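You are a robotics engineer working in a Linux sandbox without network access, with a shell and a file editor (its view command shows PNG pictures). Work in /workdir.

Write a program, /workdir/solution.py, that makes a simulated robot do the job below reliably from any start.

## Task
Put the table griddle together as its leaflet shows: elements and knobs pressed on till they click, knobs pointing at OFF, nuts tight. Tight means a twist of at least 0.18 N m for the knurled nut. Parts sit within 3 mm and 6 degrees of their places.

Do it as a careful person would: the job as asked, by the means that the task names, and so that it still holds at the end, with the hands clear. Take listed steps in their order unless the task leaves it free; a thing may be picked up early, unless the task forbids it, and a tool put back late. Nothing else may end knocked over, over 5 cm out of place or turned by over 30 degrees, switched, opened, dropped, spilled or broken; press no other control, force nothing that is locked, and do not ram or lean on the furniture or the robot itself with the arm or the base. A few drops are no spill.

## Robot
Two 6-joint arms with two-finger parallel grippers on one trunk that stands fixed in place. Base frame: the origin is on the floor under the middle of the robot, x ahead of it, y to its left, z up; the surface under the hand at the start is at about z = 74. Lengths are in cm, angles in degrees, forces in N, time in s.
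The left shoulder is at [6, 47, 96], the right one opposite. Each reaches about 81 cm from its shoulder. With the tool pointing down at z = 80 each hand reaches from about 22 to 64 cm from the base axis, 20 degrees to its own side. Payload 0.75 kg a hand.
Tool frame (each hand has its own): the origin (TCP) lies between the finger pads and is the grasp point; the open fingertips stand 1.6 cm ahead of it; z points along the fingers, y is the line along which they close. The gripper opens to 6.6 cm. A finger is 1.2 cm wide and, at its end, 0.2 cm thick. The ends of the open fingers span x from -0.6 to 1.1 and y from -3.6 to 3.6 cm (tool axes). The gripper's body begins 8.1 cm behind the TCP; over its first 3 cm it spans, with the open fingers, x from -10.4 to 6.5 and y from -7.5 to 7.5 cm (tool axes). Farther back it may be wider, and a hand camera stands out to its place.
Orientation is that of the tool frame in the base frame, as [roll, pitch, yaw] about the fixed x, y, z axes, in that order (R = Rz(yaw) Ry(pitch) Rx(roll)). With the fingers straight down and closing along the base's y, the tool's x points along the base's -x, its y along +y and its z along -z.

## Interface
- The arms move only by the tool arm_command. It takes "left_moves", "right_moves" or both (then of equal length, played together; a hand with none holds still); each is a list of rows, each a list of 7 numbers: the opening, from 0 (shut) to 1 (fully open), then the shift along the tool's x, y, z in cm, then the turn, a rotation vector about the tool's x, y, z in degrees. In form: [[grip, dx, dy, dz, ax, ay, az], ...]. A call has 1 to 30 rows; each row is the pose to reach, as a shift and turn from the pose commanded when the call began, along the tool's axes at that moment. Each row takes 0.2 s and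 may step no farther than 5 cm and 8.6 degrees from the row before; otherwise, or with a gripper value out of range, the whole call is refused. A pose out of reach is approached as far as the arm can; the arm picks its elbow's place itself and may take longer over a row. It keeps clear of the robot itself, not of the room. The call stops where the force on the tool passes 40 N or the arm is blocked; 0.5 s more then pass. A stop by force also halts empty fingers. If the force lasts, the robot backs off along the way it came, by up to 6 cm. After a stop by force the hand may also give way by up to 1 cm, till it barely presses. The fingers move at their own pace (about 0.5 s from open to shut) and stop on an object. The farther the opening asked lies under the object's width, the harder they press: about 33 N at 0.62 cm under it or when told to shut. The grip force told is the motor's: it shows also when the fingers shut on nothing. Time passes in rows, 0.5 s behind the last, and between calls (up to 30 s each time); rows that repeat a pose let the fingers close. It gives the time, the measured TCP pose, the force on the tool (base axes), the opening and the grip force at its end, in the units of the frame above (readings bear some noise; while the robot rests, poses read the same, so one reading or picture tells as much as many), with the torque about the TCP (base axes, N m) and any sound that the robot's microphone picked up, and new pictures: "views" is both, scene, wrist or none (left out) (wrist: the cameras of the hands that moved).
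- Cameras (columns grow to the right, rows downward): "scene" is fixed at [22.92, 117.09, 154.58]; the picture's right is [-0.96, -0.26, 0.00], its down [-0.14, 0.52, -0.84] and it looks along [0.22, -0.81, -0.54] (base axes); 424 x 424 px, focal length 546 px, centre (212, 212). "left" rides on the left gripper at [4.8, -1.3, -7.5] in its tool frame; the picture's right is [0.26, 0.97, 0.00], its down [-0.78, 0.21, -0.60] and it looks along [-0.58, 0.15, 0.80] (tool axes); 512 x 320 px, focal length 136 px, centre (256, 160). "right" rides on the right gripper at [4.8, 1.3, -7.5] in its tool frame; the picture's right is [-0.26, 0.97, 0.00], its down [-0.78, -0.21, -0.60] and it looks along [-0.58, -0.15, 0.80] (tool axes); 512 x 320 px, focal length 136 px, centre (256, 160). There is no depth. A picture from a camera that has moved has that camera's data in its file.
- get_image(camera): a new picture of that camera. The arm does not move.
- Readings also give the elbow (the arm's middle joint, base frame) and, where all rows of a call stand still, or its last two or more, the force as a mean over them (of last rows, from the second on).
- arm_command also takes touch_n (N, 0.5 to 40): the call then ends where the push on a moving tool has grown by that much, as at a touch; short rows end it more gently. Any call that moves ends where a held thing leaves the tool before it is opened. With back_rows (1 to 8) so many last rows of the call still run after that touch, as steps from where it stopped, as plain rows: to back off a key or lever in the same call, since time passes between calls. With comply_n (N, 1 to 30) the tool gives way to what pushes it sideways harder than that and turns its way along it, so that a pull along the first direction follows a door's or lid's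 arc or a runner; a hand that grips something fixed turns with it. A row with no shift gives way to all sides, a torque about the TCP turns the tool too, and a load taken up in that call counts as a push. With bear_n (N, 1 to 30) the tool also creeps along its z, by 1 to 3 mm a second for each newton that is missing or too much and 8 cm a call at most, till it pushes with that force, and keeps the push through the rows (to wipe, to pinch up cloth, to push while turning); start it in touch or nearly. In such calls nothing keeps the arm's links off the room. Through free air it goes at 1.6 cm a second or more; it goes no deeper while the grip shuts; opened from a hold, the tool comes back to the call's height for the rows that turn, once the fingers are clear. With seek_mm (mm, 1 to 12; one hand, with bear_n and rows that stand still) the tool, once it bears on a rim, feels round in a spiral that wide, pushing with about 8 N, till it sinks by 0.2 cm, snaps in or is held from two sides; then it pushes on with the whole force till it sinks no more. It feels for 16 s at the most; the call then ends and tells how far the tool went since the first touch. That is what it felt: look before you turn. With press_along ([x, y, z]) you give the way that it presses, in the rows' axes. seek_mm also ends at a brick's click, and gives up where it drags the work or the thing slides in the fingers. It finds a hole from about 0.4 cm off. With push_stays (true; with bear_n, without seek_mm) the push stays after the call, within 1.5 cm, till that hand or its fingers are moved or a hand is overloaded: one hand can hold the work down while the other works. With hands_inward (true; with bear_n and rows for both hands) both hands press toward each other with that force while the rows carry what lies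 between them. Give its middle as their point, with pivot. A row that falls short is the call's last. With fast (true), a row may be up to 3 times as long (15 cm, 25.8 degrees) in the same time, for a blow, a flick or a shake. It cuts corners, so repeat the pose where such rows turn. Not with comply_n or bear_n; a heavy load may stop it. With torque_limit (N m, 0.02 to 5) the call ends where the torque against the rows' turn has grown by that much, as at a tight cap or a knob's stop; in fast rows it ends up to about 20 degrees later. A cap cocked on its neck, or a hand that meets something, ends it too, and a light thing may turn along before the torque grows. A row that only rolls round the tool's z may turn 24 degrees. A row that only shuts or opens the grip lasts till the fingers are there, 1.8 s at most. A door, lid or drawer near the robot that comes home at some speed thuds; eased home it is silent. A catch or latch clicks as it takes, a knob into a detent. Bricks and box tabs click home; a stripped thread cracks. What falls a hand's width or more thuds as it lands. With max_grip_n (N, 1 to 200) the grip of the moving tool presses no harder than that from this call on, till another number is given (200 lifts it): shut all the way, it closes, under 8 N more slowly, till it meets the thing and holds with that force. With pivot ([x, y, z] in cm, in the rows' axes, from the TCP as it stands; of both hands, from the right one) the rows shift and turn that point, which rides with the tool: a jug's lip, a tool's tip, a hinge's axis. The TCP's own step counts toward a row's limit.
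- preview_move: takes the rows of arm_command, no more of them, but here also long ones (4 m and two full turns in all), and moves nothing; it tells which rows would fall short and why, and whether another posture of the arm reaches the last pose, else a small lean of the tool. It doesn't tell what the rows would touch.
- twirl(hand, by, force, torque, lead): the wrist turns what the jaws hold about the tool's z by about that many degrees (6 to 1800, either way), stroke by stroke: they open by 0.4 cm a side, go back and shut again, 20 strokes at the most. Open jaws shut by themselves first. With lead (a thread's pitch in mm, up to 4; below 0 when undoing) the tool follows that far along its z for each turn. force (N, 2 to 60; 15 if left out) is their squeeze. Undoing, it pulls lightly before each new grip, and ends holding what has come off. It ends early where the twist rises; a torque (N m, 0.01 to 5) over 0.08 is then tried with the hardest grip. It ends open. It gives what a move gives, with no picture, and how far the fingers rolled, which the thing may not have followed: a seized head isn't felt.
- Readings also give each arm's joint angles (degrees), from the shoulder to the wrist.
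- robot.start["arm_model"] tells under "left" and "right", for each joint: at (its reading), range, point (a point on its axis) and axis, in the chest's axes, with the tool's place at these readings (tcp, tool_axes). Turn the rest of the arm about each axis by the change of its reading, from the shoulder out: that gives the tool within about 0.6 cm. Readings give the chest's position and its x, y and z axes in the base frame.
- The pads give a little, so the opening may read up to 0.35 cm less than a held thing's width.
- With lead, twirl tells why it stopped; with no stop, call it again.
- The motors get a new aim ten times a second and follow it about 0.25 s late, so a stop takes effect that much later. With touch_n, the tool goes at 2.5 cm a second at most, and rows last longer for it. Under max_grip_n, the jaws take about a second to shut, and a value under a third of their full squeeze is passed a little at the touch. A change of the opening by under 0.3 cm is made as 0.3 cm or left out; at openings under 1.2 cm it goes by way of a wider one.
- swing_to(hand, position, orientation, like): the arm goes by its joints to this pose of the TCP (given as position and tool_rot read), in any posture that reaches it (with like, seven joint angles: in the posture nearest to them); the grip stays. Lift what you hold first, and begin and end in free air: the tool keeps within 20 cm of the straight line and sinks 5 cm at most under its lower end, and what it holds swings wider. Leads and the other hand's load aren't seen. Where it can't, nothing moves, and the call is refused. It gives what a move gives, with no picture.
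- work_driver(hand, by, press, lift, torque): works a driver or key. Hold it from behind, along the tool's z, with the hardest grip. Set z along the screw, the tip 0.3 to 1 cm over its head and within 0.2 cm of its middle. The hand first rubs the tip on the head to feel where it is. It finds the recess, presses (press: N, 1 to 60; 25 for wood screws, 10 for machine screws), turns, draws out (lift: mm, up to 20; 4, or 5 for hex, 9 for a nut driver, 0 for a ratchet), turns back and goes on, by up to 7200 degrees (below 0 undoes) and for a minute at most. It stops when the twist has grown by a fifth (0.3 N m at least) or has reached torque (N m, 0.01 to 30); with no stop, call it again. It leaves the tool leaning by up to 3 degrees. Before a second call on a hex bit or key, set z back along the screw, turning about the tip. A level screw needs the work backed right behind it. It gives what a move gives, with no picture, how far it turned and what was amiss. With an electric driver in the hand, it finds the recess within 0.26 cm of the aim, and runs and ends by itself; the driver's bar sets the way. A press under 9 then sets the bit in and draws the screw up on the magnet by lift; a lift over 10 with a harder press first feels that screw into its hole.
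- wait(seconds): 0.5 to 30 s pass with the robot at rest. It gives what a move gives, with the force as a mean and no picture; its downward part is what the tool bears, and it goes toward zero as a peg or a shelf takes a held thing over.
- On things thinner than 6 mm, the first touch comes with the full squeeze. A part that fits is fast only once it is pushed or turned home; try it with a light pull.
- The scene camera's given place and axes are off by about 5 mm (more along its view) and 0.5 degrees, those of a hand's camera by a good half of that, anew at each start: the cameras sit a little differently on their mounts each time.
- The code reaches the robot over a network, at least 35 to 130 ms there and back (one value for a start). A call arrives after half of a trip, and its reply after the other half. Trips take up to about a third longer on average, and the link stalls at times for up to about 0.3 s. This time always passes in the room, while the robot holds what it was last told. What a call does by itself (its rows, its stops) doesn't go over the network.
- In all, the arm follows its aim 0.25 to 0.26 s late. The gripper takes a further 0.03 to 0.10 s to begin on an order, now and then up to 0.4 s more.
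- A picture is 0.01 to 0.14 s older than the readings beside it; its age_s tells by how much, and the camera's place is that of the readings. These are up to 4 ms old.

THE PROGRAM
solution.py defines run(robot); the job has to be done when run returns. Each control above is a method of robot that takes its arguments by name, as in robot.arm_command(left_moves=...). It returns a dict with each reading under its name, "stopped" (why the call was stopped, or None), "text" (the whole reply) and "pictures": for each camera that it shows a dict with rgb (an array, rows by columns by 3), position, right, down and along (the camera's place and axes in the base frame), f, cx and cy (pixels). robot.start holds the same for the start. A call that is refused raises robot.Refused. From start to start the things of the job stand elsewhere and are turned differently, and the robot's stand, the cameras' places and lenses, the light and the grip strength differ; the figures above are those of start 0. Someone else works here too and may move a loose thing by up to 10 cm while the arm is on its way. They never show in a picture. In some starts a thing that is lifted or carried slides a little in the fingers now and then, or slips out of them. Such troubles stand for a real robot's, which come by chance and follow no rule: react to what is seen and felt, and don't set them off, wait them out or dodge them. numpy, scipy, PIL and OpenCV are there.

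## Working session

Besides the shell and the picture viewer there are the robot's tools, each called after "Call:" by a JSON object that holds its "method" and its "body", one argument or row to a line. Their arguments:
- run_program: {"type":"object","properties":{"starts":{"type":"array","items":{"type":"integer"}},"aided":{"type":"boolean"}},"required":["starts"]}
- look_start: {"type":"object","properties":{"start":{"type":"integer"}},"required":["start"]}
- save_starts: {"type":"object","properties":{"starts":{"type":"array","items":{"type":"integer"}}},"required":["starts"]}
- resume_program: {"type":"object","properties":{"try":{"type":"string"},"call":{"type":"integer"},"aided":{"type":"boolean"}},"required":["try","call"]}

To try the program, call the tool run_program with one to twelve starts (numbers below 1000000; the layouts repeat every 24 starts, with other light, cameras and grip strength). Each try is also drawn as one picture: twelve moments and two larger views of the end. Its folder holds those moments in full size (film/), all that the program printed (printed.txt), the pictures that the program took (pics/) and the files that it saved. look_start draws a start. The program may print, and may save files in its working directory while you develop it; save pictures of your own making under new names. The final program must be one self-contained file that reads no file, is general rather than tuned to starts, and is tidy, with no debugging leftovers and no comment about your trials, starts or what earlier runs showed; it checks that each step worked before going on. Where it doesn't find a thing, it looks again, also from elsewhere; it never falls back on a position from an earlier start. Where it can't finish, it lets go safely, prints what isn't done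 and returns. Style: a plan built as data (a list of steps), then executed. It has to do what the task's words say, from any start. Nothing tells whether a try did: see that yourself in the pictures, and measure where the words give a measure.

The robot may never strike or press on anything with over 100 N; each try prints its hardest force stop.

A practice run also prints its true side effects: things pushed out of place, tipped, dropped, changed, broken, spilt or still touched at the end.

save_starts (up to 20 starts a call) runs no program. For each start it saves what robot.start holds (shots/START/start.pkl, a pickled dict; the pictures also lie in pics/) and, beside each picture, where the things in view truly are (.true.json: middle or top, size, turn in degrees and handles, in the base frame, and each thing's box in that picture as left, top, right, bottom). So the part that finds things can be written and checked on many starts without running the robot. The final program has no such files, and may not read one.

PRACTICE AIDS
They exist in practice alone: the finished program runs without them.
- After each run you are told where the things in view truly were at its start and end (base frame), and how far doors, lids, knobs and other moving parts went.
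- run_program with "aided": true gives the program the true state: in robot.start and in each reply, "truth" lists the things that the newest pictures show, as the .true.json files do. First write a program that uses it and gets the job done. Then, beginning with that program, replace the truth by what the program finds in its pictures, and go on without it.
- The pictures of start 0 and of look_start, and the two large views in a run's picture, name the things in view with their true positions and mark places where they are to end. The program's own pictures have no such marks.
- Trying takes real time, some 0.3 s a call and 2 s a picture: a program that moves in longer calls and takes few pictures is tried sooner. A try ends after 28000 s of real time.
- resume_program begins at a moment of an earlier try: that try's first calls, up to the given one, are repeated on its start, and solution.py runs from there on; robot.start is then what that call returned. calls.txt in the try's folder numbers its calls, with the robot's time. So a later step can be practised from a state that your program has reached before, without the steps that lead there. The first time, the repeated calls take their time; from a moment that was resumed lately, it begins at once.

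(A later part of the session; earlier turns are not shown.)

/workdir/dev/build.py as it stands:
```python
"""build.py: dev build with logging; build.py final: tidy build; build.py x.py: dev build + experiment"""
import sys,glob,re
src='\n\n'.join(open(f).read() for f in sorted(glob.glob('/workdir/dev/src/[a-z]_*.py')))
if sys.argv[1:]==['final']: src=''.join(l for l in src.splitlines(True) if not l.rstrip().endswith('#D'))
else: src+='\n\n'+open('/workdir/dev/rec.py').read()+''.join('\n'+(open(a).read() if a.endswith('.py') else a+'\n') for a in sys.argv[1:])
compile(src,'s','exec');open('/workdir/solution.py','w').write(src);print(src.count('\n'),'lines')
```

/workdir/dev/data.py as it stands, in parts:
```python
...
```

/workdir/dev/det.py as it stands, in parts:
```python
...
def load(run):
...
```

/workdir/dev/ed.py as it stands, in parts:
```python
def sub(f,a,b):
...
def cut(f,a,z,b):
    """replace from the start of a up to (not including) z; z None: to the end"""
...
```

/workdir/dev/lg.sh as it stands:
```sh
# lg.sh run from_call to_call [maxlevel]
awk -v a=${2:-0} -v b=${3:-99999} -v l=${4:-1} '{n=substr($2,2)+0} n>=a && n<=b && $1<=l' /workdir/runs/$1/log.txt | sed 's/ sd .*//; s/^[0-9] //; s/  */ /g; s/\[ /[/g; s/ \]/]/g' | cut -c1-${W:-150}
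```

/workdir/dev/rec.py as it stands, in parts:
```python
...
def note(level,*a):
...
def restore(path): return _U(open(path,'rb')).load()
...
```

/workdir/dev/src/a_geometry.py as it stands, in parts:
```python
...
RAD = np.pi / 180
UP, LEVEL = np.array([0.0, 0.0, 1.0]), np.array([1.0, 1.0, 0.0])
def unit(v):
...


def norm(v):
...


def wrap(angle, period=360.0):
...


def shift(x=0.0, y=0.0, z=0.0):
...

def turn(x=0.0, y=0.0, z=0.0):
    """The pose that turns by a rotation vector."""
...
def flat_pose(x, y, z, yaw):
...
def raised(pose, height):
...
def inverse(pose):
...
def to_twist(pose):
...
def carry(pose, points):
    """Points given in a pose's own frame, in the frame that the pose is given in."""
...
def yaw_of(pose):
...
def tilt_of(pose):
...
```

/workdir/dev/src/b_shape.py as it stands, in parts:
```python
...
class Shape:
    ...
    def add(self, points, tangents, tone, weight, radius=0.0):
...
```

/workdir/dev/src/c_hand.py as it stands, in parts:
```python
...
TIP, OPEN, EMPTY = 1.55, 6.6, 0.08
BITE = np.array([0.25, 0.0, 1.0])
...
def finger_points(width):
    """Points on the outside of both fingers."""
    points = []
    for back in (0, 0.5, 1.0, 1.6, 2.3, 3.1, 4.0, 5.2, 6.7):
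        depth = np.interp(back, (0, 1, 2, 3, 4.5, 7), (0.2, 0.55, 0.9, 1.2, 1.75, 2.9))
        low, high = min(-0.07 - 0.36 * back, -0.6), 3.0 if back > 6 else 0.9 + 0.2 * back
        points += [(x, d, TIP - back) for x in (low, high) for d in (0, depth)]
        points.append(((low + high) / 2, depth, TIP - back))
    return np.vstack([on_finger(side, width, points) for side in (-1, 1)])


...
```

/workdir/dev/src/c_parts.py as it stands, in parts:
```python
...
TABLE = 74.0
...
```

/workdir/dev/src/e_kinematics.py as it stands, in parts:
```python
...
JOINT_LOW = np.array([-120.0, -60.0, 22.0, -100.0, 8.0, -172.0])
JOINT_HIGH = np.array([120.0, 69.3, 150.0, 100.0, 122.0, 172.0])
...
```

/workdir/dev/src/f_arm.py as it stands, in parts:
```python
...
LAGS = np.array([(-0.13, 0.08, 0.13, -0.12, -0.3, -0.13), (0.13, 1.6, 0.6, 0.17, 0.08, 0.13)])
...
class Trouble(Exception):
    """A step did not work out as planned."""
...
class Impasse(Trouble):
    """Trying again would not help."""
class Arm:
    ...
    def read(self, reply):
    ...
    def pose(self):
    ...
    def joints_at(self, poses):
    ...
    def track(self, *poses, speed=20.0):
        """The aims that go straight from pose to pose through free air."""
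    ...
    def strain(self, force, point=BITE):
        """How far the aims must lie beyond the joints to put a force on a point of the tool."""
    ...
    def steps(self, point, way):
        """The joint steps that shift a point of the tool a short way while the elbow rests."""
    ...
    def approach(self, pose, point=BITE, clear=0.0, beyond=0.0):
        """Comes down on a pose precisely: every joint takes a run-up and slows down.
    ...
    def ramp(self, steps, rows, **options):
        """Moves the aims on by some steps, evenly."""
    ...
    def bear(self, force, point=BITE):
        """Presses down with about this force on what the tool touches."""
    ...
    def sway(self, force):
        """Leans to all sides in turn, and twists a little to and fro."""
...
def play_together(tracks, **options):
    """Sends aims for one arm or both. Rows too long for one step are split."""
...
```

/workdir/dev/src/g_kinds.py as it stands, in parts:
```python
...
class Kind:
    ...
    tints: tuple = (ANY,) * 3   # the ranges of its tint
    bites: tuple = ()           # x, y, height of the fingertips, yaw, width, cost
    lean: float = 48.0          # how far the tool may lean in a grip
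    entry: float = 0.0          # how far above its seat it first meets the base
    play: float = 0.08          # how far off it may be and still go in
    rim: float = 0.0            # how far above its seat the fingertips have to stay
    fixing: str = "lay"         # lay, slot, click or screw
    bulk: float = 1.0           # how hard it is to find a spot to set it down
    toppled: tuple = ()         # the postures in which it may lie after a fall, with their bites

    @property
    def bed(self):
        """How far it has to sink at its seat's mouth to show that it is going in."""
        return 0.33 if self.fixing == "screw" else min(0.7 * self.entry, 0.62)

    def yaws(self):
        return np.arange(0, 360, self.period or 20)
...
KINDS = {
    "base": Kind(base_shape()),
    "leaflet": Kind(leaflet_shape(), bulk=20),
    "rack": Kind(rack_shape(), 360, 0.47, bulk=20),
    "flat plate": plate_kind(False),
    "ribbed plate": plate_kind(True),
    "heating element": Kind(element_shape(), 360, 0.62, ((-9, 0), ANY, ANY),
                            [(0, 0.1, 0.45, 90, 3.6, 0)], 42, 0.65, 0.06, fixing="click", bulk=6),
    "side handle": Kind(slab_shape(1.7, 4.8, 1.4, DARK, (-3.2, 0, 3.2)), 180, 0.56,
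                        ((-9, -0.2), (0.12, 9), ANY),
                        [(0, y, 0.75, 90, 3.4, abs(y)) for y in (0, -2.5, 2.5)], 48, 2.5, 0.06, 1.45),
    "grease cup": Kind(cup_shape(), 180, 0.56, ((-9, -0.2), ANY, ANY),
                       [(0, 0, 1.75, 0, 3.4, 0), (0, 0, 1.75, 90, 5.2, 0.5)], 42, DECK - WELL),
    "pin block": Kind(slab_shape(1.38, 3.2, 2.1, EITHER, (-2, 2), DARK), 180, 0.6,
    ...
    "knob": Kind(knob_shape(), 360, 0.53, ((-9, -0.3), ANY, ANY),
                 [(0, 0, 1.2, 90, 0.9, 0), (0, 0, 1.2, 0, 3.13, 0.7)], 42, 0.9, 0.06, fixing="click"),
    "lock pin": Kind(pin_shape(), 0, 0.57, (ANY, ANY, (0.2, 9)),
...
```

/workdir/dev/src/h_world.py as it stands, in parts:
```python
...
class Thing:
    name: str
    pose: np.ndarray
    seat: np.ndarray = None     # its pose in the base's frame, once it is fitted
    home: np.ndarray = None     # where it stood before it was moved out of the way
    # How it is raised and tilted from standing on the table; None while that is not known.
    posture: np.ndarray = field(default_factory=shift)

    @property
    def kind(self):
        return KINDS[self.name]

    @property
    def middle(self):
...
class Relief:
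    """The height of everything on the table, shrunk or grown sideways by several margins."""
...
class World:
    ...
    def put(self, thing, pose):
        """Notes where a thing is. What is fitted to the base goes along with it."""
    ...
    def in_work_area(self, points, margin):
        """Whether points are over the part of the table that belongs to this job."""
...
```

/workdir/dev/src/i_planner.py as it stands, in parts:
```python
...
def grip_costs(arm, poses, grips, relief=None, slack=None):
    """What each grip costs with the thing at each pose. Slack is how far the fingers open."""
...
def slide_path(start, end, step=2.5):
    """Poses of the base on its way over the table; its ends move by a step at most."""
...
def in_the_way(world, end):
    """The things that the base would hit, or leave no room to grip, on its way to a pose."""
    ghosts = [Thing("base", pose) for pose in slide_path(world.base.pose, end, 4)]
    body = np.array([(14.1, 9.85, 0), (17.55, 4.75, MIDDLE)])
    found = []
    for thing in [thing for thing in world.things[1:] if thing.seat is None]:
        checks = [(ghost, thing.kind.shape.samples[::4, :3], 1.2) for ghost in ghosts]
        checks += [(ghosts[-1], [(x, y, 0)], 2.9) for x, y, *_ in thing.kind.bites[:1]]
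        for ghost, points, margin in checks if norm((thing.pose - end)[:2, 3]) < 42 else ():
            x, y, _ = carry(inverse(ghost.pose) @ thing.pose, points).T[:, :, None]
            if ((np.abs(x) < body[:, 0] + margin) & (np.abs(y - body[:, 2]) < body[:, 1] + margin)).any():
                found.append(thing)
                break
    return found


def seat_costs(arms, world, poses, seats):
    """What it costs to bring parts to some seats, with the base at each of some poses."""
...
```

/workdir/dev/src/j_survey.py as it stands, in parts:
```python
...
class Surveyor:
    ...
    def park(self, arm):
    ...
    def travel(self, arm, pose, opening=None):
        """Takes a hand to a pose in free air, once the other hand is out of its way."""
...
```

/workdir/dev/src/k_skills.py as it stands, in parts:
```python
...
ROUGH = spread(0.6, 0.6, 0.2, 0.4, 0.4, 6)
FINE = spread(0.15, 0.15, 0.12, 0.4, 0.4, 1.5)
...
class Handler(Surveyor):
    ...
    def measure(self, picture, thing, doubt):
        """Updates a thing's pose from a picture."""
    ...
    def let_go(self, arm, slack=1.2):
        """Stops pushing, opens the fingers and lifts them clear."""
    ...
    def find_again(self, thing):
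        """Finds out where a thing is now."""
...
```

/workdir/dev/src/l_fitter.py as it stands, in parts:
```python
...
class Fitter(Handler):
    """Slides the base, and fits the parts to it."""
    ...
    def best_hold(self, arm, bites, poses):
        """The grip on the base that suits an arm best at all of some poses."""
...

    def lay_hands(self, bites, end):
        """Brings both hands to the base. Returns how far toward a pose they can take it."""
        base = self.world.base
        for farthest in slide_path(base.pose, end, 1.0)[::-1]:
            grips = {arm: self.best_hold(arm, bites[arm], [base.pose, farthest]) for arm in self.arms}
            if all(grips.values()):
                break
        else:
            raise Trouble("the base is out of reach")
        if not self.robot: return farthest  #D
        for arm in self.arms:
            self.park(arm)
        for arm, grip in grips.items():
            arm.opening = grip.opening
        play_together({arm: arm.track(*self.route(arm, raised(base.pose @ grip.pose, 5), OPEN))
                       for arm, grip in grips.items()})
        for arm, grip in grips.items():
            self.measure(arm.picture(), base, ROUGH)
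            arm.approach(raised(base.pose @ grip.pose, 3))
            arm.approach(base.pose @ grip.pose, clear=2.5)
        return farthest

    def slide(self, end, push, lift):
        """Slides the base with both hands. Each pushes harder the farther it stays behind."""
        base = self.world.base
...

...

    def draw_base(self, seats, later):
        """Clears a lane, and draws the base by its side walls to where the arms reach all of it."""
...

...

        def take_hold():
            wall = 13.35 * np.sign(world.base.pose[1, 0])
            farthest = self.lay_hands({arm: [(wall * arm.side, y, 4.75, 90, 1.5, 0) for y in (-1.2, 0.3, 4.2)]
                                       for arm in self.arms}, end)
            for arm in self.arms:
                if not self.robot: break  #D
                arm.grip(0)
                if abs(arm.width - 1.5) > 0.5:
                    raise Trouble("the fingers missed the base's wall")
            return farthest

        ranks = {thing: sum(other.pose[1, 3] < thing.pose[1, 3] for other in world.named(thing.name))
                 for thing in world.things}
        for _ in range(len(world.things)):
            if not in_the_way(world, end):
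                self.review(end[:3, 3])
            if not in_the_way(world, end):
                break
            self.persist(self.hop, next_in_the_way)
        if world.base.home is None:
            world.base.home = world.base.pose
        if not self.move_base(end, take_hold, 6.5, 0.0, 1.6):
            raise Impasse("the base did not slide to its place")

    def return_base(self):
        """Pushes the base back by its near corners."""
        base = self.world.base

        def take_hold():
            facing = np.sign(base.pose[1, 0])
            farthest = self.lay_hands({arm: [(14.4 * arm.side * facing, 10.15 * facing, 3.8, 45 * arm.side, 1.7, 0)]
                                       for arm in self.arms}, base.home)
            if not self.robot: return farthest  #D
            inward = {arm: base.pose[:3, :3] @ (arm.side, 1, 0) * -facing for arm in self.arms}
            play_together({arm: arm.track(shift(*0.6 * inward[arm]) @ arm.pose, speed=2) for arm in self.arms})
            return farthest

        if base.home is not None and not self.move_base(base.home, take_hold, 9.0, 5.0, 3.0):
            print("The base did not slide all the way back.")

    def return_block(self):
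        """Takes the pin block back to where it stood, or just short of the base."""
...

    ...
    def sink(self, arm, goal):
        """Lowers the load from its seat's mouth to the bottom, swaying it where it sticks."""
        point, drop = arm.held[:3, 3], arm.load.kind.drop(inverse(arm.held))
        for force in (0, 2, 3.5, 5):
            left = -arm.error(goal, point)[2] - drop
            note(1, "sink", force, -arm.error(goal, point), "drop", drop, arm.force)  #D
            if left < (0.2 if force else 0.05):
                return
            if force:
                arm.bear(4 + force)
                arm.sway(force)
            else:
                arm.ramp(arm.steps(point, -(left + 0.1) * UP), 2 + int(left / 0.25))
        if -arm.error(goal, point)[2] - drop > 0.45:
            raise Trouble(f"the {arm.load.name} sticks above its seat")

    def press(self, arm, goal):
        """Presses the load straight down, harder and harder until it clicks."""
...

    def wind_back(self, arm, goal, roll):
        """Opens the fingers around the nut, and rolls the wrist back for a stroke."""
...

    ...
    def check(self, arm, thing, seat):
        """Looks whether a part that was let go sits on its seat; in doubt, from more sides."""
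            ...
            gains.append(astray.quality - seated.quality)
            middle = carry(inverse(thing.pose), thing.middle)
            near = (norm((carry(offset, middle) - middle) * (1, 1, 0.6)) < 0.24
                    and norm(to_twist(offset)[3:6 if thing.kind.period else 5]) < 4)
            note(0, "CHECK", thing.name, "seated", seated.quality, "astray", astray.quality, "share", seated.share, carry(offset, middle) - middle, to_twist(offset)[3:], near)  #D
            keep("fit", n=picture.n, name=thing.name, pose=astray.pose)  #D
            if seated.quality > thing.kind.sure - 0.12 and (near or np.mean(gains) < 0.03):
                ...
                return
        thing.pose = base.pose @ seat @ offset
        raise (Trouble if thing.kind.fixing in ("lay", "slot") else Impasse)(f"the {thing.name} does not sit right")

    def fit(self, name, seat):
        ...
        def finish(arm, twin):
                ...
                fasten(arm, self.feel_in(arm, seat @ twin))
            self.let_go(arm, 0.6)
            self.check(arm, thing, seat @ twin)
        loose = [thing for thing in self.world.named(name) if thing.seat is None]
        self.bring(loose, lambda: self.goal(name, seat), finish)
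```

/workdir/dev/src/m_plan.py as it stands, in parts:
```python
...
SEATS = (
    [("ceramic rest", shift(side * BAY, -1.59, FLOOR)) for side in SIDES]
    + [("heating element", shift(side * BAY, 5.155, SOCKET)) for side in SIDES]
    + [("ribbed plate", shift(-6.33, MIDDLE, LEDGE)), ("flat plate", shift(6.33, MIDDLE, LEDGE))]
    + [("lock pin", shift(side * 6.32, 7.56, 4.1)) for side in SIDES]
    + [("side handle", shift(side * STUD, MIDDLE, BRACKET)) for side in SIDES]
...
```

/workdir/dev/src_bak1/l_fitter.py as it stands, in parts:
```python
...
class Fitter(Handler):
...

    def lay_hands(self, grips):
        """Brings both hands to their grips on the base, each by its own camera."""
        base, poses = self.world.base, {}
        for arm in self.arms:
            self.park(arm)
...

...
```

```bash
cd /workdir/dev; cat ed.py; cat > e1.py <<'E'
from ed import *
sub('c_hand','''        points += [(x, d, TIP - back) for x in (low, high) for d in (0, depth)]
        points.append(((low + high) / 2, depth, TIP - back))
''','''        points += [(x, 0, TIP - back) for x in (low, high)]
        points += [(x, depth, TIP - back) for x in np.linspace(low, high, 3 if back < 2 else 5)]
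''')
sub('g_kinds','''    toppled: tuple = () ''','''    pats: tuple = ()            # like the bites, for pressing it home with the fingertips
    toppled: tuple = () ''')
sub('g_kinds','''42, 0.65, 0.06, fixing="click", bulk=6),''','''42, 0.65, 0.06, fixing="click", bulk=6,
                            pats=[(0, 0, 1.47, yaw, 0, 0) for yaw in (0, 45, 90, 135)]),''')
sub('g_kinds','''48, 2.5, 0.06, 1.45),''','''48, 2.5, 0.06, 1.45,
                        pats=[(0, 0, 1.4, 0, 4.0, 0), (0, 0, 1.4, 90, 2.0, 3)]),''')
sub('g_kinds','''[(0, 0, 1.75, 0, 3.4, 0), (0, 0, 1.75, 90, 5.2, 0.5)]''','''[(0, 0, 1.75, 0, 3.4, 0.7), (0, 0, 1.75, 90, 5.2, 0)]''')
sub('i_planner','''        checks += [(ghosts[-1], [(x, y, 0)], 2.9) for x, y, *_ in thing.kind.bites[:1]]
''','''        for x, y, _, yaw, width, _ in thing.kind.bites[:1]:
            fingers = carry(flat_pose(x, y, 0, yaw), [(0, side * (width / 2 + 0.3), 0) for side in (-1, 1)])
            checks.append((ghosts[-1], fingers if len(thing.kind.bites) == 1 else [(x, y, 0)], 2.9))
''')
sub('l_fitter','''        """Brings both hands to the base. Returns how far toward a pose they can take it."""''','''        """Brings hands to their bites on the base. Returns how far toward a pose they can take it."""''')
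sub('l_fitter','''[base.pose, farthest]) for arm in self.arms}''','''[base.pose, farthest]) for arm in bites}''')
cut('l_fitter','''    def slide(self, end, push, lift):''','''    def draw_base(''','''    def slide(self, arms, end, push, lift):
        """Slides the base. Each hand pushes harder the farther it stays behind."""
        base = self.world.base
        start = flat_pose(*base.pose[:3, 3], yaw_of(base.pose))
        holds = {arm: inverse(start) @ arm.pose for arm in arms}
        forces = {arm: push * unit((end @ holds[arm] - arm.pose)[:3, 3] * LEVEL) for arm in arms}
        path, behind = [start] + slide_path(start, end, 1.4), 0.0
        for _ in range(len(path) + 12):
            if behind < 1.0 and len(path) > 1:
                path.pop(0)
            tracks = {}
            for arm in arms:
                aim = (arm.joints_at(path[0] @ holds[arm]) - arm.lags.mean(axis=0)
                       + arm.strain(forces[arm] + lift * UP))
                tracks[arm] = np.linspace(arm.aim, np.clip(aim, JOINT_LOW, JOINT_HIGH), 5)[1:]
            play_together(tracks)
            lags = {arm: arm.error(path[0] @ holds[arm], BITE)[:3] * LEVEL for arm in arms}
            behind = max(map(norm, lags.values()))
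            note(2, "slide", len(path), *[np.r_[arm.error(path[0] @ holds[arm], BITE)[:3], forces[arm][:2], arm.force] for arm in arms])  #D
            self.world.put(base, shift(*-np.mean(list(lags.values()), axis=0)) @ path[0])
            if len(path) == 1 and behind < 0.6:
                break
            for arm, lag in lags.items():
                force = forces[arm] + 1.8 * lag
                forces[arm] = force * min(1, 22 / (norm(force) + 1e-6))

    def leave_base(self, arms):
        """Takes the hands off the base and looks where it stands."""
        play_together({arm: np.linspace(arm.aim, arm.joints - arm.lags.mean(axis=0), 4)[1:] for arm in arms})
        for arm in arms:
            arm.opening = arm.width + 1.2
        play_together({arm: [arm.aim] * 2 for arm in arms})
        play_together({arm: arm.track(raised(arm.pose, 5), speed=6) for arm in arms})
        picture = arms[0].picture()
        for arm in arms:
            self.park(arm)
        try:
            self.measure(picture, self.world.base, ROUGH * 2)
        except Missing:
            self.find_again(self.world.base)
        note(0, "base moved", self.world.base.pose[:3, 3], yaw_of(self.world.base.pose))  #D

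    def move_base(self, bites, end, take_hold, push, lift):
        """Lays hands on the base and slides it toward a pose."""
        try:
            farthest = self.lay_hands(bites, end)
            take_hold()
            self.slide(list(bites), farthest, push, lift)
        except Trouble as trouble:
            print("Trying again:", trouble)
            note(0, "TROUBLE", trouble)  #D
        self.leave_base(list(bites))

    def base_is_at(self, pose, tolerance):
        error = to_twist(inverse(pose) @ self.world.base.pose)
        return norm(error[:2]) + abs(error[5]) * RAD * 10 < tolerance

''')
cut('l_fitter','''        def take_hold():
            wall = 13.35''','''        ranks = {''','''        def take_hold():
            for arm in self.arms:
                arm.grip(0)
                if abs(arm.width - 1.5) > 0.5:
                    raise Trouble("the fingers missed the base's wall")

''')
cut('l_fitter','''        if not self.move_base(end, take_hold, 6.5, 0.0, 1.6):''','''    def return_block(''','''        wall = 13.35 * np.sign(world.base.pose[1, 0])
        for _ in range(4):
            self.move_base({arm: [(wall * arm.side, y, 4.75, 90, 1.5, 0) for y in (-1.2, 0.3, 4.2)]
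                            for arm in self.arms}, end, take_hold, 6.5, 0.0)
            if self.base_is_at(end, 1.6):
                return
        raise Impasse("the base did not slide to its place")

    def push_base(self, sides, end, push):
        """Pushes the base by its near corners, each hand at the corner on a given side."""
        base = self.world.base
        facing = np.sign(base.pose[1, 0])

        def take_hold():
            play_together({arm: arm.track(shift(*base.pose[:3, :3] @ (side, 1, 0) * -0.6 * facing) @ arm.pose, speed=2)
                           for arm, side in sides.items()})

        self.move_base({arm: [(14.4 * side * facing, 10.15 * facing, 3.8, 45 * side, 1.7, 0)]
                        for arm, side in sides.items()}, end, take_hold, push, 5.0)

    def return_base(self):
        """Pushes the base back. A corner that lags is first pushed by the far arm, which is stronger there."""
        base = self.world.base
        for attempt in range(4):
            if base.home is None or self.base_is_at(base.home, 3.0):
                return
            swing = wrap(yaw_of(base.home) - yaw_of(base.pose))
            if abs(swing) > 12 and attempt % 2 == 0:
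                arm = self.arms[int(swing < 0)]
                pivot = shift(13.6 * arm.side * np.sign(base.pose[1, 0]))
                self.push_base({arm: -arm.side}, base.pose @ pivot @ turn(z=swing) @ inverse(pivot), 12.0)
            else:
                self.push_base({arm: arm.side for arm in self.arms}, base.home, 9.0)
        if not self.base_is_at(base.home, 5.0):
            print("The base did not slide all the way back.")

''')
sub('l_fitter','''        """Lowers the load from its seat's mouth to the bottom, swaying it where it sticks."""
        point, drop = arm.held[:3, 3], arm.load.kind.drop(inverse(arm.held))
        for force in (0, 2, 3.5, 5):
            left = -arm.error(goal, point)[2] - drop
            note(1, "sink", force, -arm.error(goal, point), "drop", drop, arm.force)  #D
            if left < (0.2 if force else 0.05):
                return
            if force:
                arm.bear(4 + force)
                arm.sway(force)
            else:
                arm.ramp(arm.steps(point, -(left + 0.1) * UP), 2 + int(left / 0.25))
        if -arm.error(goal, point)[2] - drop > 0.45:
            raise Trouble(f"the {arm.load.name} sticks above its seat")
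''','''        """Lowers the load from its seat's mouth to the bottom, and sways it so that it settles."""
        point, drop = arm.held[:3, 3], arm.load.kind.drop(inverse(arm.held))
        left = max(-arm.error(goal, point)[2] - drop, 0)
        arm.ramp(arm.steps(point, -(left + 0.1) * UP), 2 + int(left / 0.25))
        for force in (3, 3.5, 5):
            if force > 3:
                arm.bear(3 + force)
            arm.sway(force)
            left = -arm.error(goal, point)[2] - drop
            note(1, "sink", force, -arm.error(goal, point), "drop", drop, arm.force)  #D
            if left < 0.2:
                return
        if left > 0.45:
            raise Trouble(f"the {arm.load.name} sticks above its seat")
''')
cut('l_fitter','''    def press(self, arm, goal):''','''    def wind_back(''','''    def press(self, arm, goal, forces=(10, 16, 21, 25)):
        """Presses straight down, harder and harder until it clicks."""
        with suppress(Trouble):
            for force in forces:
                if not arm.clicks:
                    arm.bear(force)
                    note(1, "press", force, -arm.error(goal, BITE)[:3], arm.force)  #D

    def pat(self, arm, thing, seat):
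        """Presses a part home with the fingertips: until it clicks, or swaying until it lies flat."""
        base, grips = self.world.base, Kind(None, bites=thing.kind.pats).grips()
        costs = grip_costs(arm, [base.pose @ seat], grips)[0] + [
            grip.cost + norm(to_twist(inverse(arm.pose) @ thing.pose @ grip.pose)[3:]) / 200 for grip in grips]
        grip = grips[costs.argmin()]
        self.travel(arm, raised(base.pose @ seat @ grip.pose, 3), grip.width)
        self.measure(arm.picture(), base, FINE * 4)
        goal = base.pose @ seat @ grip.pose
        arm.approach(raised(goal, 0.4), clear=0.5, beyond=0.6)
        if thing.kind.fixing == "click":
            self.press(arm, goal, (12, 20, 25, 29, 32, 35))
        else:
            for force in (2.5, 3.5, 5, 6, 7):
                arm.bear(3 + force)
                arm.sway(force)
                note(1, "pat", force, -arm.error(goal, BITE), arm.force)  #D
                if -arm.error(goal, BITE)[2] < 0.05 * force:
                    break
        self.let_go(arm, 0)
        if thing.kind.fixing == "click" and not arm.clicks:
            raise Trouble(f"the {thing.name} did not click")

''')
sub('l_fitter','''            middle = carry(inverse(thing.pose), thing.middle)
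            near = (norm((carry(offset, middle) - middle) * (1, 1, 0.6)) < 0.24
                    and norm(to_twist(offset)[3:6 if thing.kind.period else 5]) < 4)
            note(0, "CHECK", thing.name, "seated", seated.quality, "astray", astray.quality, "share", seated.share, carry(offset, middle) - middle, to_twist(offset)[3:], near)  #D
''','''            points = thing.kind.shape.samples[:, :3] * (1 if thing.kind.period else UP)
            near = np.linalg.norm((carry(offset, points) - points) * (1, 1, 0.6), axis=1).max() < thing.leeway
            middle = points.mean(axis=0)  #D
            note(0, "CHECK", thing.name, "seated", seated.quality, "astray", astray.quality, "share", seated.share, carry(offset, middle) - middle, to_twist(offset)[3:], near)  #D
''')
sub('l_fitter','''        thing.pose = base.pose @ seat @ offset
''','''        thing.pose, thing.leeway = base.pose @ seat @ offset, min(thing.leeway + 0.08, 0.5)
''')
sub('l_fitter','''            self.let_go(arm, 0.6)
            self.check(''','''            self.let_go(arm, 0.6)
            if thing.kind.pats and not arm.clicks:
                self.pat(arm, thing, seat @ twin)
            self.check(''')
sub('h_world','''    # How it is raised and tilted''','''    leeway: float = 0.33        # how far off its seat a picture may show it
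    # How it is raised and tilted''')
E
python e1.py; grep -n -A9 "def knob_shape" src/c_parts.py; grep -h -B1 "CHECK knob" /workdir/runs/02[89]*/log.txt | grep -c measure;  for r in 028_start44 029_start50 029_start51; do W=150 sh lg.sh $r 0 99999 1 | awk '/== step 19/{p=1} p' | grep -B1 "CHECK knob" | grep press; done; cat plantest.py | head -60
```

```text
def sub(f,a,b):
    f='/workdir/dev/src/'+f.removesuffix('.py')+'.py';s=open(f).read(); assert s.count(a)==1,(f,a,s.count(a)); open(f,'w').write(s.replace(a,b))
def cut(f,a,z,b):
    """replace from the start of a up to (not including) z; z None: to the end"""
    f='/workdir/dev/src/'+f.removesuffix('.py')+'.py';s=open(f).read(); assert s.count(a)==1,(f,a,s.count(a)); i=s.index(a);j=s.index(z,i+1) if z else len(s);open(f,'w').write(s[:i]+b+s[j:])
121:def knob_shape():
122-    """The pointer lies along y."""
123-    shape = Shape(DARK, 0.2)
124-    shape.cylinder(0, 0, 1.7, 0, 0.9, foot=1)
125-    shape.box(-0.45, 0.45, -1.565, 1.565, 0.9, 2.33)
126-    shape.rect(-0.157, 0.157, 0.27, 1.47, 2.4, BRIGHT, 2)
127-    return shape
128-
129-
130-RACK_FLOOR = 0.6
9
[852 1676s] press 21 [0.03 -0.02 0.03] [5.9 -12.2 18.9]
[873 1712s] press 16 [-0.01 -0.02 -0.03] [2.1 -3.4 18.5]
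[895 1751s] press 16 [0.1 0.03 -0.03] [3. -6.1 20.4]
[861 1654s] press 16 [-0.04 0.03 0.06] [0.2 -1. 23.2]
[883 1695s] press 16 [-0.11 -0.1 -0.14] [-0.3 0.8 21.]
[905 1734s] press 16 [-0.07 -0.01 -0.19] [0.4 -2.1 21.2]
[937 1811s] press 21 [0.07 -0.02 -0.02] [3.8 5.3 23.4]
[958 1845s] press 21 [0.06 -0.02 0.02] [3.9 4. 19.7]
[1001 1917s] press 16 [0.07 -0.02 -0.02] [2.4 1.4 17.6]
from lib import *
import lib,sys
lib.LOGLEVEL=int(os.environ.get("L",-1));view=None
class Sim(Fitter):
    def pick(s,thing,arm,grip):
        arm.load=thing;thing.home=thing.pose if thing.home is None else thing.home;arm.held=inverse(grip.square().pose);s.out.append(f"{thing.name.split()[0][:5]}:{arm.hand[0]}{180-tilt_of(grip.pose):.0f}"+(f"s{grip.skew}" if grip.skew else ""))
    def set_down(s,arm,pose): arm.load.pose=pose;arm.load=None;s.out[-1]+="->(%.0f,%.0f%s)"%(pose[0,3],pose[1,3],'^' if pose[2,3]>76 else '')
    def move_base(s,end,take_hold,*a):
        s.robot=None
        for _ in range(3):
            e=take_hold();s.world.put(s.world.base,e);s.out.append("BASE(%.0f,%.0f,%.0f)"%(e[0,3],e[1,3],yaw_of(e)))
            if np.allclose(e[:2],end[:2],atol=.05): return True
    def review(s,p): pass
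    def fit(s,name,seat):
        def finish(arm,twin): t=arm.load;t.seat=seat@twin;t.pose=s.world.base.pose@t.seat;arm.load=None
        s.bring([t for t in s.world.named(name) if t.seat is None],lambda:s.goal(name,seat),finish)
    def persist(s,action,things,tries=8):
        for _ in range(tries):
            if action(*things()): return
        raise Trouble('loops')
for st in sys.argv[1:]:
    w=restore(f'w/{st}.pkl');w=w[0] if isinstance(w,tuple) else w;w.__class__=Sim;w.out=[];t0=time.process_time();b=w.world.base.pose
    for a in w.arms: a.mishaps=[];a.friction=LAGS.copy()
    for t in w.world.things:
        if not hasattr(t,'posture'): t.posture=shift(z=.6*('guard' in t.name))
    for name,act,args in PLAN[1:]:
        try: getattr(w,act.__name__)(*args)
        except Trouble as e: w.out.append(f'!!{e}!!')
    print(st,"(%.0f,%.0f,%.0f)"%(b[0,3],b[1,3],yaw_of(b)),'cpu %.0f'%(time.process_time()-t0),'picks',len(w.out)-2,' '.join(w.out),flush=True)
```

```bash
cd /workdir/dev; cat > e1.py <<'E'
from ed import *
sub('g_kinds','''42, 0.9, 0.06, fixing="click"),''','''42, 0.9, 0.06, fixing="click",
                 pats=[(0, 0, 2.35, 90, 0, 0)]),''')
E
python e1.py; python - <<'E'
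s=open('plantest.py').read()
i=s.index('    def move_base');j=s.index('    def review')
s=s[:i]+'''    def move_base(s,bites,end,*a):
        s.robot=None
        try: e=s.lay_hands(bites,end)
        except Trouble: s.out.append("NOREACH");return
        s.world.put(s.world.base,e);s.out.append("BASE%d(%.0f,%.0f,%.0f)"%(len(bites),e[0,3],e[1,3],yaw_of(e)))
'''+s[j:]
open('plantest.py','w').write(s)
E
cat pt.sh; ls w; python build.py; timeout 500 python plantest.py 0 3 | cut -c1-700
```

```text
(timeout 560 python plantest.py 24 1 2 3 4 5 6 7 16 > o1 2>&1 & timeout 560 python plantest.py 8 9 10 11 12 13 14 15 17 > o2 2>&1; wait; cat o1 o2 | sed -E 's/ [a-z]+:[lr](0|6|12|18|24)(->\([^)]*\))?( |$)/ /g; s/ [a-z]+:[lr](0|6|12|18|24)(->\([^)]*\))?( |$)/ /g;s/ [a-z]+:[lr](0|6|12|18|24)(->\([^)]*\))?( |$)/ /g;s/ [a-z]+:[lr](0|6|12|18|24)(->\([^)]*\))?( |$)/ /g' | cut -c1-420)
1.pkl
10.pkl
11.pkl
12.pkl
13.pkl
14.pkl
15.pkl
16.pkl
17.pkl
2.pkl
24.pkl
3.pkl
4.pkl
42.pkl
43.pkl
5.pkl
6.pkl
7.pkl
8.pkl
9.pkl
2556 linesTraceback (most recent call last):
  File "/workdir/dev/plantest.py", line 22, in <module>
    w=restore(f'w/{st}.pkl');w=w[0] if isinstance(w,tuple) else w;w.__class__=Sim;w.out=[];t0=time.process_time();b=w.world.base.pose
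  File "<string>", line 36, in restore
FileNotFoundError: [Errno 2] No such file or directory: 'w/0.pkl'
```

```bash
cd /workdir/dev; sh pt.sh
```

```text
24 (55,4,-94) cpu 33 picks 53 BASE2(44,0,-70) heati:r36 lock:r0->(33,-28) BASE2(39,-9,-90) flat:l36 side:l42s-14->(42,-15^) knurl:l42->(42,-11^) BASE2(55,4,-94) 
1 (53,1,92) cpu 25 picks 29 BASE2(38,-3,115) short:r0 BASE1(41,-2,103) BASE2(53,1,92) 
2 (52,-0,-86) cpu 35 picks 47 lock:l0->(36,16) BASE2(38,-6,-65) ceram:r42s28->(58,-16) flat:l30 !!no grip takes the lock pin to its place!! side:l30->(41,-10^) BASE1(42,-5,-84) BASE2(52,-0,-86) 
3 (55,-11,90) cpu 26 picks 31 BASE2(39,-9,120) ceram:r36s-42->(55,-30) ribbe:l42 knob:r0 BASE1(45,-7,92) BASE2(55,-11,90) 
4 (52,10,-92) cpu 28 picks 31 BASE2(39,3,-65) heati:r36 BASE2(34,-6,-90) knurl:l30->(37,-8^) BASE2(52,10,-92) 
5 (50,-10,-90) cpu 25 picks 29 BASE2(34,-9,-90) ceram:r30->(49,-21) flat:l30 side:l42s42->(36,-14^) knurl:l36->(37,-11^) BASE2(50,-10,-90) 
6 (52,-2,-95) cpu 30 picks 30 BASE2(39,-4,-60) flat:l30 knurl:l36->(49,18) knurl:l42->(44,-9^) long:r36 BASE1(43,-4,-76) BASE2(52,-2,-95) 
7 (55,4,-91) cpu 20 picks 29 BASE2(41,0,-80) ceram:r36s55->(61,-22) heati:r36 BASE2(39,-4,-90) lock:r54 knurl:l36->(42,-7^) short:r36 BASE2(55,4,-91) 
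16 (55,-5,-89) cpu 18 picks 30 BASE2(39,-6,-90) ceram:r42s-42->(55,-19) flat:l30 knurl:l30->(38,-8^) short:r30 knob:l30 BASE2(55,-5,-89) 
8 (57,-6,-97) cpu 18 picks 31 BASE2(39,-8,-90) ceram:r30s28->(55,-21) flat:l30 side:l36->(41,-14^) knurl:l36->(40,-10^) BASE2(57,-6,-97) 
9 (53,-1,-90) cpu 23 picks 29 BASE2(38,-4,-70) knurl:l36->(40,-8^) BASE1(41,-4,-84) BASE2(53,-1,-90) 
10 (51,9,-92) cpu 30 picks 32 BASE2(34,8,-90) ceram:r36s-28->(54,-8) heati:l24s-55->(51,22) BASE2(35,-3,-85) short:r30 BASE2(51,9,-92) 
11 (58,6,-88) cpu 29 picks 57 lock:l0->(40,21) BASE2(49,2,-60) ceram:l30 !!loops!! heati:r30 greas:r30->(70,-27) !!the lock pin can't be moved out of the base's way!! flat:l30 !!no grip takes the lock pin to its place!! knurl:l30->(52,29) !!no grip takes the knurled nut to its place!! short:r36 !!no grip takes the long guard to its place!! greas:r30 NOREACH BASE2(58,6,-88) 
12 (52,-0,-92) cpu 37 picks 48 lock:l0->(31,17) BASE2(37,-3,-75) ceram:r36s-14->(58,-16) short:r0 BASE1(39,-3,-84) BASE2(52,-0,-92) 
13 (54,0,-91) cpu 24 picks 29 BASE2(38,-4,-75) side:l36s-14->(41,-11^) knurl:l36->(41,-8^) BASE1(41,-4,-87) BASE2(54,0,-91) 
14 (55,4,95) cpu 34 picks 47 lock:l0->(34,21) BASE2(43,2,110) ceram:r36 knurl:l30->(54,30) short:r30 knob:l36 NOREACH BASE2(55,4,95) 
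15 (56,-5,-93) cpu 20 picks 29 pin:l36->(69,15) BASE2(39,-9,-90) ceram:r30s-14->(55,-21) flat:l36 side:l36s14->(40,-15^) knurl:l30->(38,-11^) BASE2(56,-5,-93) pin:l36->(35,-12)
17 (51,9,-86) cpu 32 picks 31 BASE2(39,6,-60) ceram:r30 ceram:r36s-42->(57,-15) heati:r42 BASE2(34,-6,-90) side:l36s55->(36,-11^) BASE2(51,9,-86) 
```

```bash
cd /workdir/dev; cat > e1.py <<'E'
from ed import *
sub('i_planner','''        for x, y, _, yaw, width, _ in thing.kind.bites[:1]:
            fingers = carry(flat_pose(x, y, 0, yaw), [(0, side * (width / 2 + 0.3), 0) for side in (-1, 1)])
            checks.append((ghosts[-1], fingers if len(thing.kind.bites) == 1 else [(x, y, 0)], 2.9))
''','''        for x, y, _, yaw, width, _ in thing.kind.bites[:1] if thing.home is None else ():
            fingers = carry(flat_pose(x, y, 0, yaw), [(0, -width / 2, 0), (0, width / 2, 0)])
            checks.append((ghosts[-1], fingers if thing.kind.period else [(x, y, 0)], 2.9))
''')
cut('l_fitter','''    def lay_hands(self, bites, end):''','''        for arm in self.arms:
            self.park(arm)
        for arm, grip in grips.items():''','''    def lay_hands(self, grips):
        """Brings the open hands to their grips on the base."""
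        base = self.world.base
''')
sub('l_fitter','''clear=2.5)
        return farthest
''','''clear=2.5)
''')
cut('l_fitter','''        """Lays hands on the base and slides it toward a pose."""''','''        except Trouble as trouble:''','''        """Lays hands on the base at some bites, and slides it as far toward a pose as they reach."""
        start = self.world.base.pose
        for farthest in slide_path(start, end, 1.0)[::-1]:
            grips = {arm: self.best_hold(arm, bites[arm], [start, farthest]) for arm in bites}
            if all(grips.values()):
                break
        else:
            return
        if not self.robot: return farthest  #D
        try:
            self.lay_hands(grips)
            take_hold()
            self.slide(list(bites), farthest, push, lift)
''')
E
python e1.py; python - <<'E'
s=open('plantest.py').read()
s=s.replace('''        try: e=s.lay_hands(bites,end)
        except Trouble: s.out.append("NOREACH");return
''','''        e=Fitter.move_base(s,bites,end,*a)
        if e is None: s.out.append("NOREACH");return
''')
open('plantest.py','w').write(s)
E
sh pt.sh
```

```text
24 (55,4,-94) cpu 20 picks 30 BASE2(47,-3,-60) heati:r30 BASE2(39,-9,-90) flat:l36 side:l42s-14->(42,-15^) knurl:l42->(42,-11^) BASE2(55,4,-94) 
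1 (53,1,92) cpu 26 picks 29 BASE2(38,-4,115) short:r0 knob:l42 BASE1(42,-4,98) BASE2(53,1,92) 
2 (52,-0,-86) cpu 25 picks 31 BASE2(38,-6,-65) ceram:r42s28->(58,-16) flat:l30 side:l30->(41,-10^) BASE1(42,-5,-84) BASE2(52,-0,-86) 
3 (55,-11,90) cpu 24 picks 32 BASE2(39,-9,120) ceram:r36s-42->(57,-22) ribbe:l42 knob:r0 BASE1(45,-7,92) BASE2(55,-11,90) 
4 (52,10,-92) cpu 26 picks 31 BASE2(39,3,-65) heati:r36 BASE2(34,-6,-90) knurl:l30->(37,-8^) BASE2(52,10,-92) 
5 (50,-10,-90) cpu 21 picks 29 BASE2(34,-9,-90) ceram:r30->(49,-21) flat:l30 side:l42s42->(36,-14^) knurl:l36->(37,-11^) BASE2(50,-10,-90) 
6 (52,-2,-95) cpu 25 picks 30 BASE2(39,-4,-60) flat:l30 knurl:l36->(49,18) knurl:l42->(44,-9^) long:r36 BASE1(43,-4,-76) BASE2(52,-2,-95) 
7 (55,4,-91) cpu 18 picks 29 BASE2(41,0,-80) ceram:r36s55->(61,-22) heati:r36 BASE2(39,-4,-90) lock:r54 knurl:l36->(42,-7^) short:r36 BASE2(55,4,-91) 
16 (55,-5,-89) cpu 18 picks 30 BASE2(39,-6,-90) ceram:r42s-42->(55,-19) flat:l30 knurl:l30->(38,-8^) short:r30 knob:l30 BASE2(55,-5,-89) 
8 (57,-6,-97) cpu 19 picks 31 BASE2(39,-8,-90) ceram:r30s28->(55,-21) flat:l30 side:l36->(41,-14^) knurl:l36->(40,-10^) BASE2(57,-6,-97) 
9 (53,-1,-90) cpu 24 picks 29 BASE2(38,-4,-70) knurl:l36->(40,-8^) BASE1(41,-4,-84) BASE2(53,-1,-90) 
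10 (51,9,-92) cpu 29 picks 32 BASE2(34,8,-90) ceram:r36s-28->(54,-8) heati:l24s-55->(51,22) BASE2(35,-3,-85) short:r30 BASE2(51,9,-92) 
11 (58,6,-88) cpu 21 picks 40 BASE2(49,2,-60) ceram:l30 !!loops!! heati:r30 greas:r30->(70,-27) BASE2(40,-4,-85) lock:l54 side:l30->(41,-7^) knurl:l30->(49,22) knurl:l36->(42,-8^) short:r30 greas:r30 BASE2(58,6,-88) 
12 (52,-0,-92) cpu 26 picks 33 BASE2(37,-3,-75) ceram:r36s-14->(58,-16) short:r0 BASE1(39,-3,-84) BASE2(52,-0,-92) 
13 (54,0,-91) cpu 21 picks 29 BASE2(38,-4,-75) side:l36s-14->(41,-11^) knurl:l36->(41,-8^) BASE1(41,-4,-87) BASE2(54,0,-91) 
14 (55,4,95) cpu 20 picks 31 BASE2(43,2,110) ceram:r36 knurl:l30->(54,30) short:r30 knob:l36 NOREACH BASE2(55,4,95) 
15 (56,-5,-93) cpu 19 picks 29 pin:l36->(69,15) BASE2(39,-9,-90) ceram:r30s-14->(55,-21) flat:l36 side:l36s14->(40,-15^) knurl:l30->(38,-11^) BASE2(56,-5,-93) pin:l36->(35,-12)
17 (51,9,-86) cpu 34 picks 31 BASE2(39,6,-60) ceram:r30 ceram:r36s-42->(57,-15) heati:r42 BASE2(34,-6,-90) side:l36s55->(36,-11^) BASE2(51,9,-86) 
```

```bash
cd /workdir/dev; L=1 timeout 500 python plantest.py 11 | cut -c1-900 | head -30; cat > t_a.py <<'E'
from lib import *
w=restore('w/11.pkl');w=w[0] if isinstance(w,tuple) else w
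for t in w.world.things: print(t.name,t.pose[:2,3].round(1),round(yaw_of(t.pose)),end='; ')
print(w.world.corner[:2,3])
E
python t_a.py
```

```text
work pose [48.6  1.5] -60.0 44.04 39.01 22.11 455.96
clear [('pin block', 8.9)]
clear [('ceramic rest', 10.3)]
clear [('knob', 8.5)]
clear [('knob', 6.2)]
clear [('lock pin', 5.6)]
clear [('lock pin', 9.6)]
choose 0.92 [(inf, None), (2.3, 'left')]
choose 3.86 [(inf, None), (10.9, 'right')]
choose 3.86 [(4.1, 'left')]
choose 0.75 [(inf, None), (inf, None), (44.2, 'right'), (46.7, 'right')]
choose 0.75 [(inf, None), (inf, None), (44.0, 'right'), (46.7, 'right')]
choose 0.75 [(inf, None), (inf, None), (44.0, 'right'), (46.7, 'right')]
choose 0.75 [(inf, None), (inf, None), (44.0, 'right'), (46.7, 'right')]
choose 0.75 [(inf, None), (inf, None), (44.0, 'right'), (46.7, 'right')]
choose 0.75 [(inf, None), (inf, None), (44.0, 'right'), (46.7, 'right')]
choose 0.75 [(inf, None), (inf, None), (44.0, 'right'), (46.7, 'right')]
choose 0.75 [(inf, None), (inf, None), (44.0, 'right'), (46.7, 'right')]
choose 2.79 [(3.1, 'right'), (3.1, 'right')]
work pose [40.2 -4.5] -85.0 27.23 26.63 26.44 319.29
clear [('grease cup', 11.8)]
choose 0.09 [(0.3, 'left')]
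choose 0.05 [(2.1, 'left')]
choose 0.45 [(0.5, 'left'), (0.5, 'left')]
choose 0.12 [(3.8, 'left')]
choose 0.07 [(0.1, 'left'), (0.1, 'left')]
choose 0.02 [(inf, None), (8.9, 'left')]
choose 0.02 [(0.1, 'right')]
choose 0.01 [(inf, None), (inf, None), (8.7, 'left'), (9.2, 'left')]
choose 0.01 [(0.0, 'left'), (inf, None)]
base [58.5  6.2] -88; leaflet [74.8  2. ] 0; rack [ 50.9 -32. ] 0; ribbed plate [36.4 30.6] -92; flat plate [55.4 32.6] -89; heating element [ 39.6 -17.8] 63; heating element [ 63.9 -17.4] -53; side handle [54. 46.] -86; side handle [37.3 44.3] 71; grease cup [ 32.1 -16.4] -12; pin block [35.7 -1.5] 0; ceramic rest [ 32.7 -32.4] 76; ceramic rest [44.3 -1.5] -72; knob [31.6 10.6] 144; knob [33.3 20.6] 99; knob [38.4 13. ] 58; lock pin [40.7 18.2] 0; lock pin [39.5  0.6] 0; knurled nut [71.7 31.1] 0; knurled nut [74.4 43. ] 0; long guard [ 50.9 -30.4] 0; short guard [ 43.2 -33.6] 0; short guard [ 58.6 -33.6] 0; [28.4 50. ]
```

```bash
cd /workdir/dev; cat > t_a.py <<'E'
from lib import *
w=restore('w/11.pkl');w=w[0] if isinstance(w,tuple) else w
for a in w.arms: a.mishaps=[];a.friction=LAGS.copy()
for t in w.world.things:
    if not hasattr(t,'posture'): t.posture=shift(z=.6*('guard' in t.name))
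P=flat_pose(48.6,1.5,74,-60)
k=KINDS['heating element'];seat=SEATS[2][1]
G=k.grips()
print(np.round([180-tilt_of(g.pose) for g in G]))
print(grip_costs(w.arms[1],[P@seat],G).round(1))
print(grip_costs(w.arms[1],[P@seat],G,Relief([Thing('base',P)]),0.2).round(1))
poses=np.array([flat_pose(x, y, TABLE, -90 + yaw) for x in np.arange(33, 52, 1.2) for y in np.arange(-12, 9, 1.5) for yaw in range(-30, 31, 5)])
corners = [(x, y, 0) for x in (-14.1, 14.1) for y in (-9.85, 9.85)]
poses=np.array([p for p in poses if w.world.in_work_area(carry(p, corners), 0.5).all()])
c=seat_costs(w.arms,w.world,poses,SEATS[:4]);seen=set()
for i in np.argsort(c)[:900]:
    names=tuple(sorted((t.name,round(t.pose[0,3])) for t in in_the_way(w.world,poses[i]) if t.kind.bulk>2))
    if names not in seen: seen.add(names);print(round(c[i],1),poses[i][:2,3],round(yaw_of(poses[i])),names)
E
python t_a.py
```

```text
[42. 36. 30. 24. 18. 12.  6.  0.  6. 12. 18. 24. 30. 36. 42. 42. 36. 30. 24. 18. 12.  6.  0.  6. 12. 18. 24. 30. 36. 42.]
[[inf inf inf inf inf inf inf inf inf inf inf inf inf inf inf inf inf inf inf inf inf inf inf inf inf inf inf inf inf 3.9]]
[[inf inf inf inf inf inf inf inf inf inf inf inf inf inf inf inf inf inf inf inf inf inf inf inf inf inf inf inf inf inf]]
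0.4 [ 39. -12.] -90 (('heating element', 40), ('heating element', 64), ('long guard', 51), ('rack', 51))
0.5 [ 39.  -10.5] -90 (('heating element', 40), ('heating element', 64), ('rack', 51))
0.8 [39. -9.] -90 (('heating element', 40), ('heating element', 64))
1.1 [ 45.  -10.5] -60 (('heating element', 40), ('heating element', 64), ('long guard', 51))
1.3 [ 43.8 -12. ] -110 (('heating element', 40), ('heating element', 64), ('long guard', 51), ('rack', 51), ('short guard', 43))
2.8 [39. -3.] -90 (('heating element', 40),)
12.6 [48.6  1.5] -60 ()
14.8 [51.  0.] -60 (('heating element', 64),)
31.3 [39.  6.] -90 (('ribbed plate', 36),)
32.1 [40.2  7.5] -85 (('flat plate', 55), ('ribbed plate', 36))
```

```bash
cd /workdir/dev; sed -n 1,14p src/a_geometry.py; sed -n 80,112p src/h_world.py; grep -n "def draw_base" -A50 src/l_fitter.py | head -56 | tail -22; cat rec.py | head -60
```

```text
import itertools
from contextlib import suppress
from dataclasses import dataclass, field

import cv2
import numpy as np
from scipy.spatial.transform import Rotation

cv2.setNumThreads(1)

# --------------------------------------------------------------------------------------
# Geometry. Poses are 4x4 matrices, lengths are in cm and angles in degrees.
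# --------------------------------------------------------------------------------------

    def put(self, thing, pose):
        """Notes where a thing is. What is fitted to the base goes along with it."""
        thing.pose = pose
        for other in self.things:
            if thing is self.base and other.seat is not None:
                other.pose = pose @ other.seat

    def settle(self):
        """Levels the poses: a hand's camera sees heights and tilts as they suit that hand alone."""
        for thing in self.things:
            self.put(thing, thing.resting_pose)

    def relief(self, *without):
        return Relief([thing for thing in self.things if thing not in without])

    def in_work_area(self, points, margin):
        """Whether points are over the part of the table that belongs to this job."""
        x, y, _ = np.moveaxis(carry(inverse(self.corner), points), -1, 0)
        right = max([rack.pose[1, 3] - 6 for rack in self.named("rack")], default=-99)
        return (x > margin) & (x < 60) & (y < -margin) & (points[..., 1] > right + margin)

    def fit(self, picture, thing, doubt, pose=None):
        """Fits a thing to a picture, near the given pose or where it was last seen."""
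        back = inverse(picture.pose)
        others = [(other.kind.shape, back @ other.pose) for other in self.things
                  if other is not thing and other.name != "leaflet"]
        pose = thing.pose if pose is None else pose
        shaded = thing.posture is None or self.base.covers(pose[:3, 3], 2.0)
        if thing.posture is not None:
            doubt = moved_spread(inverse(thing.posture), doubt)
        return locate(picture, thing.kind.shape, back @ pose, doubt, others, shaded)

    def judge(self, pictures, thing):
130-                arm.grip(0)
131-                if abs(arm.width - 1.5) > 0.5:
132-                    raise Trouble("the fingers missed the base's wall")
133-
134-        ranks = {thing: sum(other.pose[1, 3] < thing.pose[1, 3] for other in world.named(thing.name))
135-                 for thing in world.things}
136-        for _ in range(len(world.things)):
137-            if not in_the_way(world, end):
138-                self.review(end[:3, 3])
139-            if not in_the_way(world, end):
140-                break
141-            self.persist(self.hop, next_in_the_way)
142-        if world.base.home is None:
143-            world.base.home = world.base.pose
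144-        wall = 13.35 * np.sign(world.base.pose[1, 0])
145-        for _ in range(4):
146-            self.move_base({arm: [(wall * arm.side, y, 4.75, 90, 1.5, 0) for y in (-1.2, 0.3, 4.2)]
147-                            for arm in self.arms}, end, take_hold, 6.5, 0.0)
148-            if self.base_is_at(end, 1.6):
149-                return
150-        raise Impasse("the base did not slide to its place")
151-
import pickle as _pk, time as _time, traceback as _tb, os as _os
np.set_printoptions(precision=2,suppress=True,linewidth=250)
_R=[]
class Rec:
    """records calls; pictures go to the stream as PNG"""
    def __init__(s,robot,n=0):
        s._r=robot;s.start=robot.start;s.Refused=robot.Refused;s._f=open('calls.pkl','wb');s._n=n;s._log('start',{},robot.start);s.clock=0;s._t=open('log.txt','w');_R[:]=[s]
    def _log(s,n,k,r):
        r=dict(r,n=s._n);r['pictures']={c:dict(p,rgb=cv2.imencode('.png',np.asarray(p['rgb']))[1]) for c,p in (r.get('pictures') or {}).items()}
        _pk.dump((n,k,r),s._f);s._f.flush()
    def __reduce__(s): return (int,())
    def __getattr__(s,n):
        if n.startswith('__'): raise AttributeError(n)
        def f(**k):
            try: r=getattr(s._r,n)(**k)
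            except Exception as e: s._n+=1;note(0,'REFUSED',n,e);raise
            s._n+=1;s.clock=r.get('clock',s.clock);s._log(n,k,r)
            extra=[l for l in r.get('text','').split('\n') if l.strip() and not l.startswith(('clock','left_','right_','chest','left joints','right joints','stops so far','stopped in'))] if n!='get_image' else []
            if r.get('stopped') or extra: note(1,'SAID',n,r.get('stopped') or '',extra)
            return r
        return f
def note(level,*a):
    a=[round(float(x),2) if isinstance(x,(float,np.floating)) else x for x in a]
    if _R: s=_R[0];print(level,f'[{s._n} {s.clock:.0f}s]',*a,file=s._t,flush=True)
    elif level<=globals().get('LOGLEVEL',1): print(*a)
def keep(what,**k):
    if _R: _pk.dump(('data:'+what,k,{'n':_R[0]._n}),_R[0]._f)
class _P(_pk.Pickler):
    def persistent_id(s,o):
        if isinstance(o,type) and globals().get(o.__name__) is o: return o.__name__
class _U(_pk.Unpickler):
    def persistent_load(s,n): return globals()[n]
def checkpoint(worker,step):
    note(0,'== step',step,'cpu',_time.process_time())
    _P(open(f'state_{step}.pkl','wb')).dump((worker,step,_R[0]._n))
def restore(path): return _U(open(path,'rb')).load()
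def resume(robot,path):
    w,step,n=restore(path);robot._n=n;w.robot=robot
    for a in w.arms: a.robot=robot;a.read(robot.start) if a.hand+'_position' in robot.start else 0
    return w,step

def logfit(self,picture,thing,doubt,fit):
    note(2, "measure", thing.name, "q", fit.quality, "share", fit.share, "surprise", fit.surprise, to_twist(inverse(thing.pose) @ picture.pose @ fit.pose), "sd", np.sqrt(np.diag(fit.covariance)))
    keep("fit", n=picture.n, name=thing.name, pose=fit.pose, q=fit.quality, expected=inverse(picture.pose) @ thing.pose, doubt=doubt, cam=picture.pose, hand=picture.hand, mount=[a.known.mount for a in self.arms], width=[a.width for a in self.arms], others=[(t.name, t.pose) for t in self.world.things if t is not thing])
```

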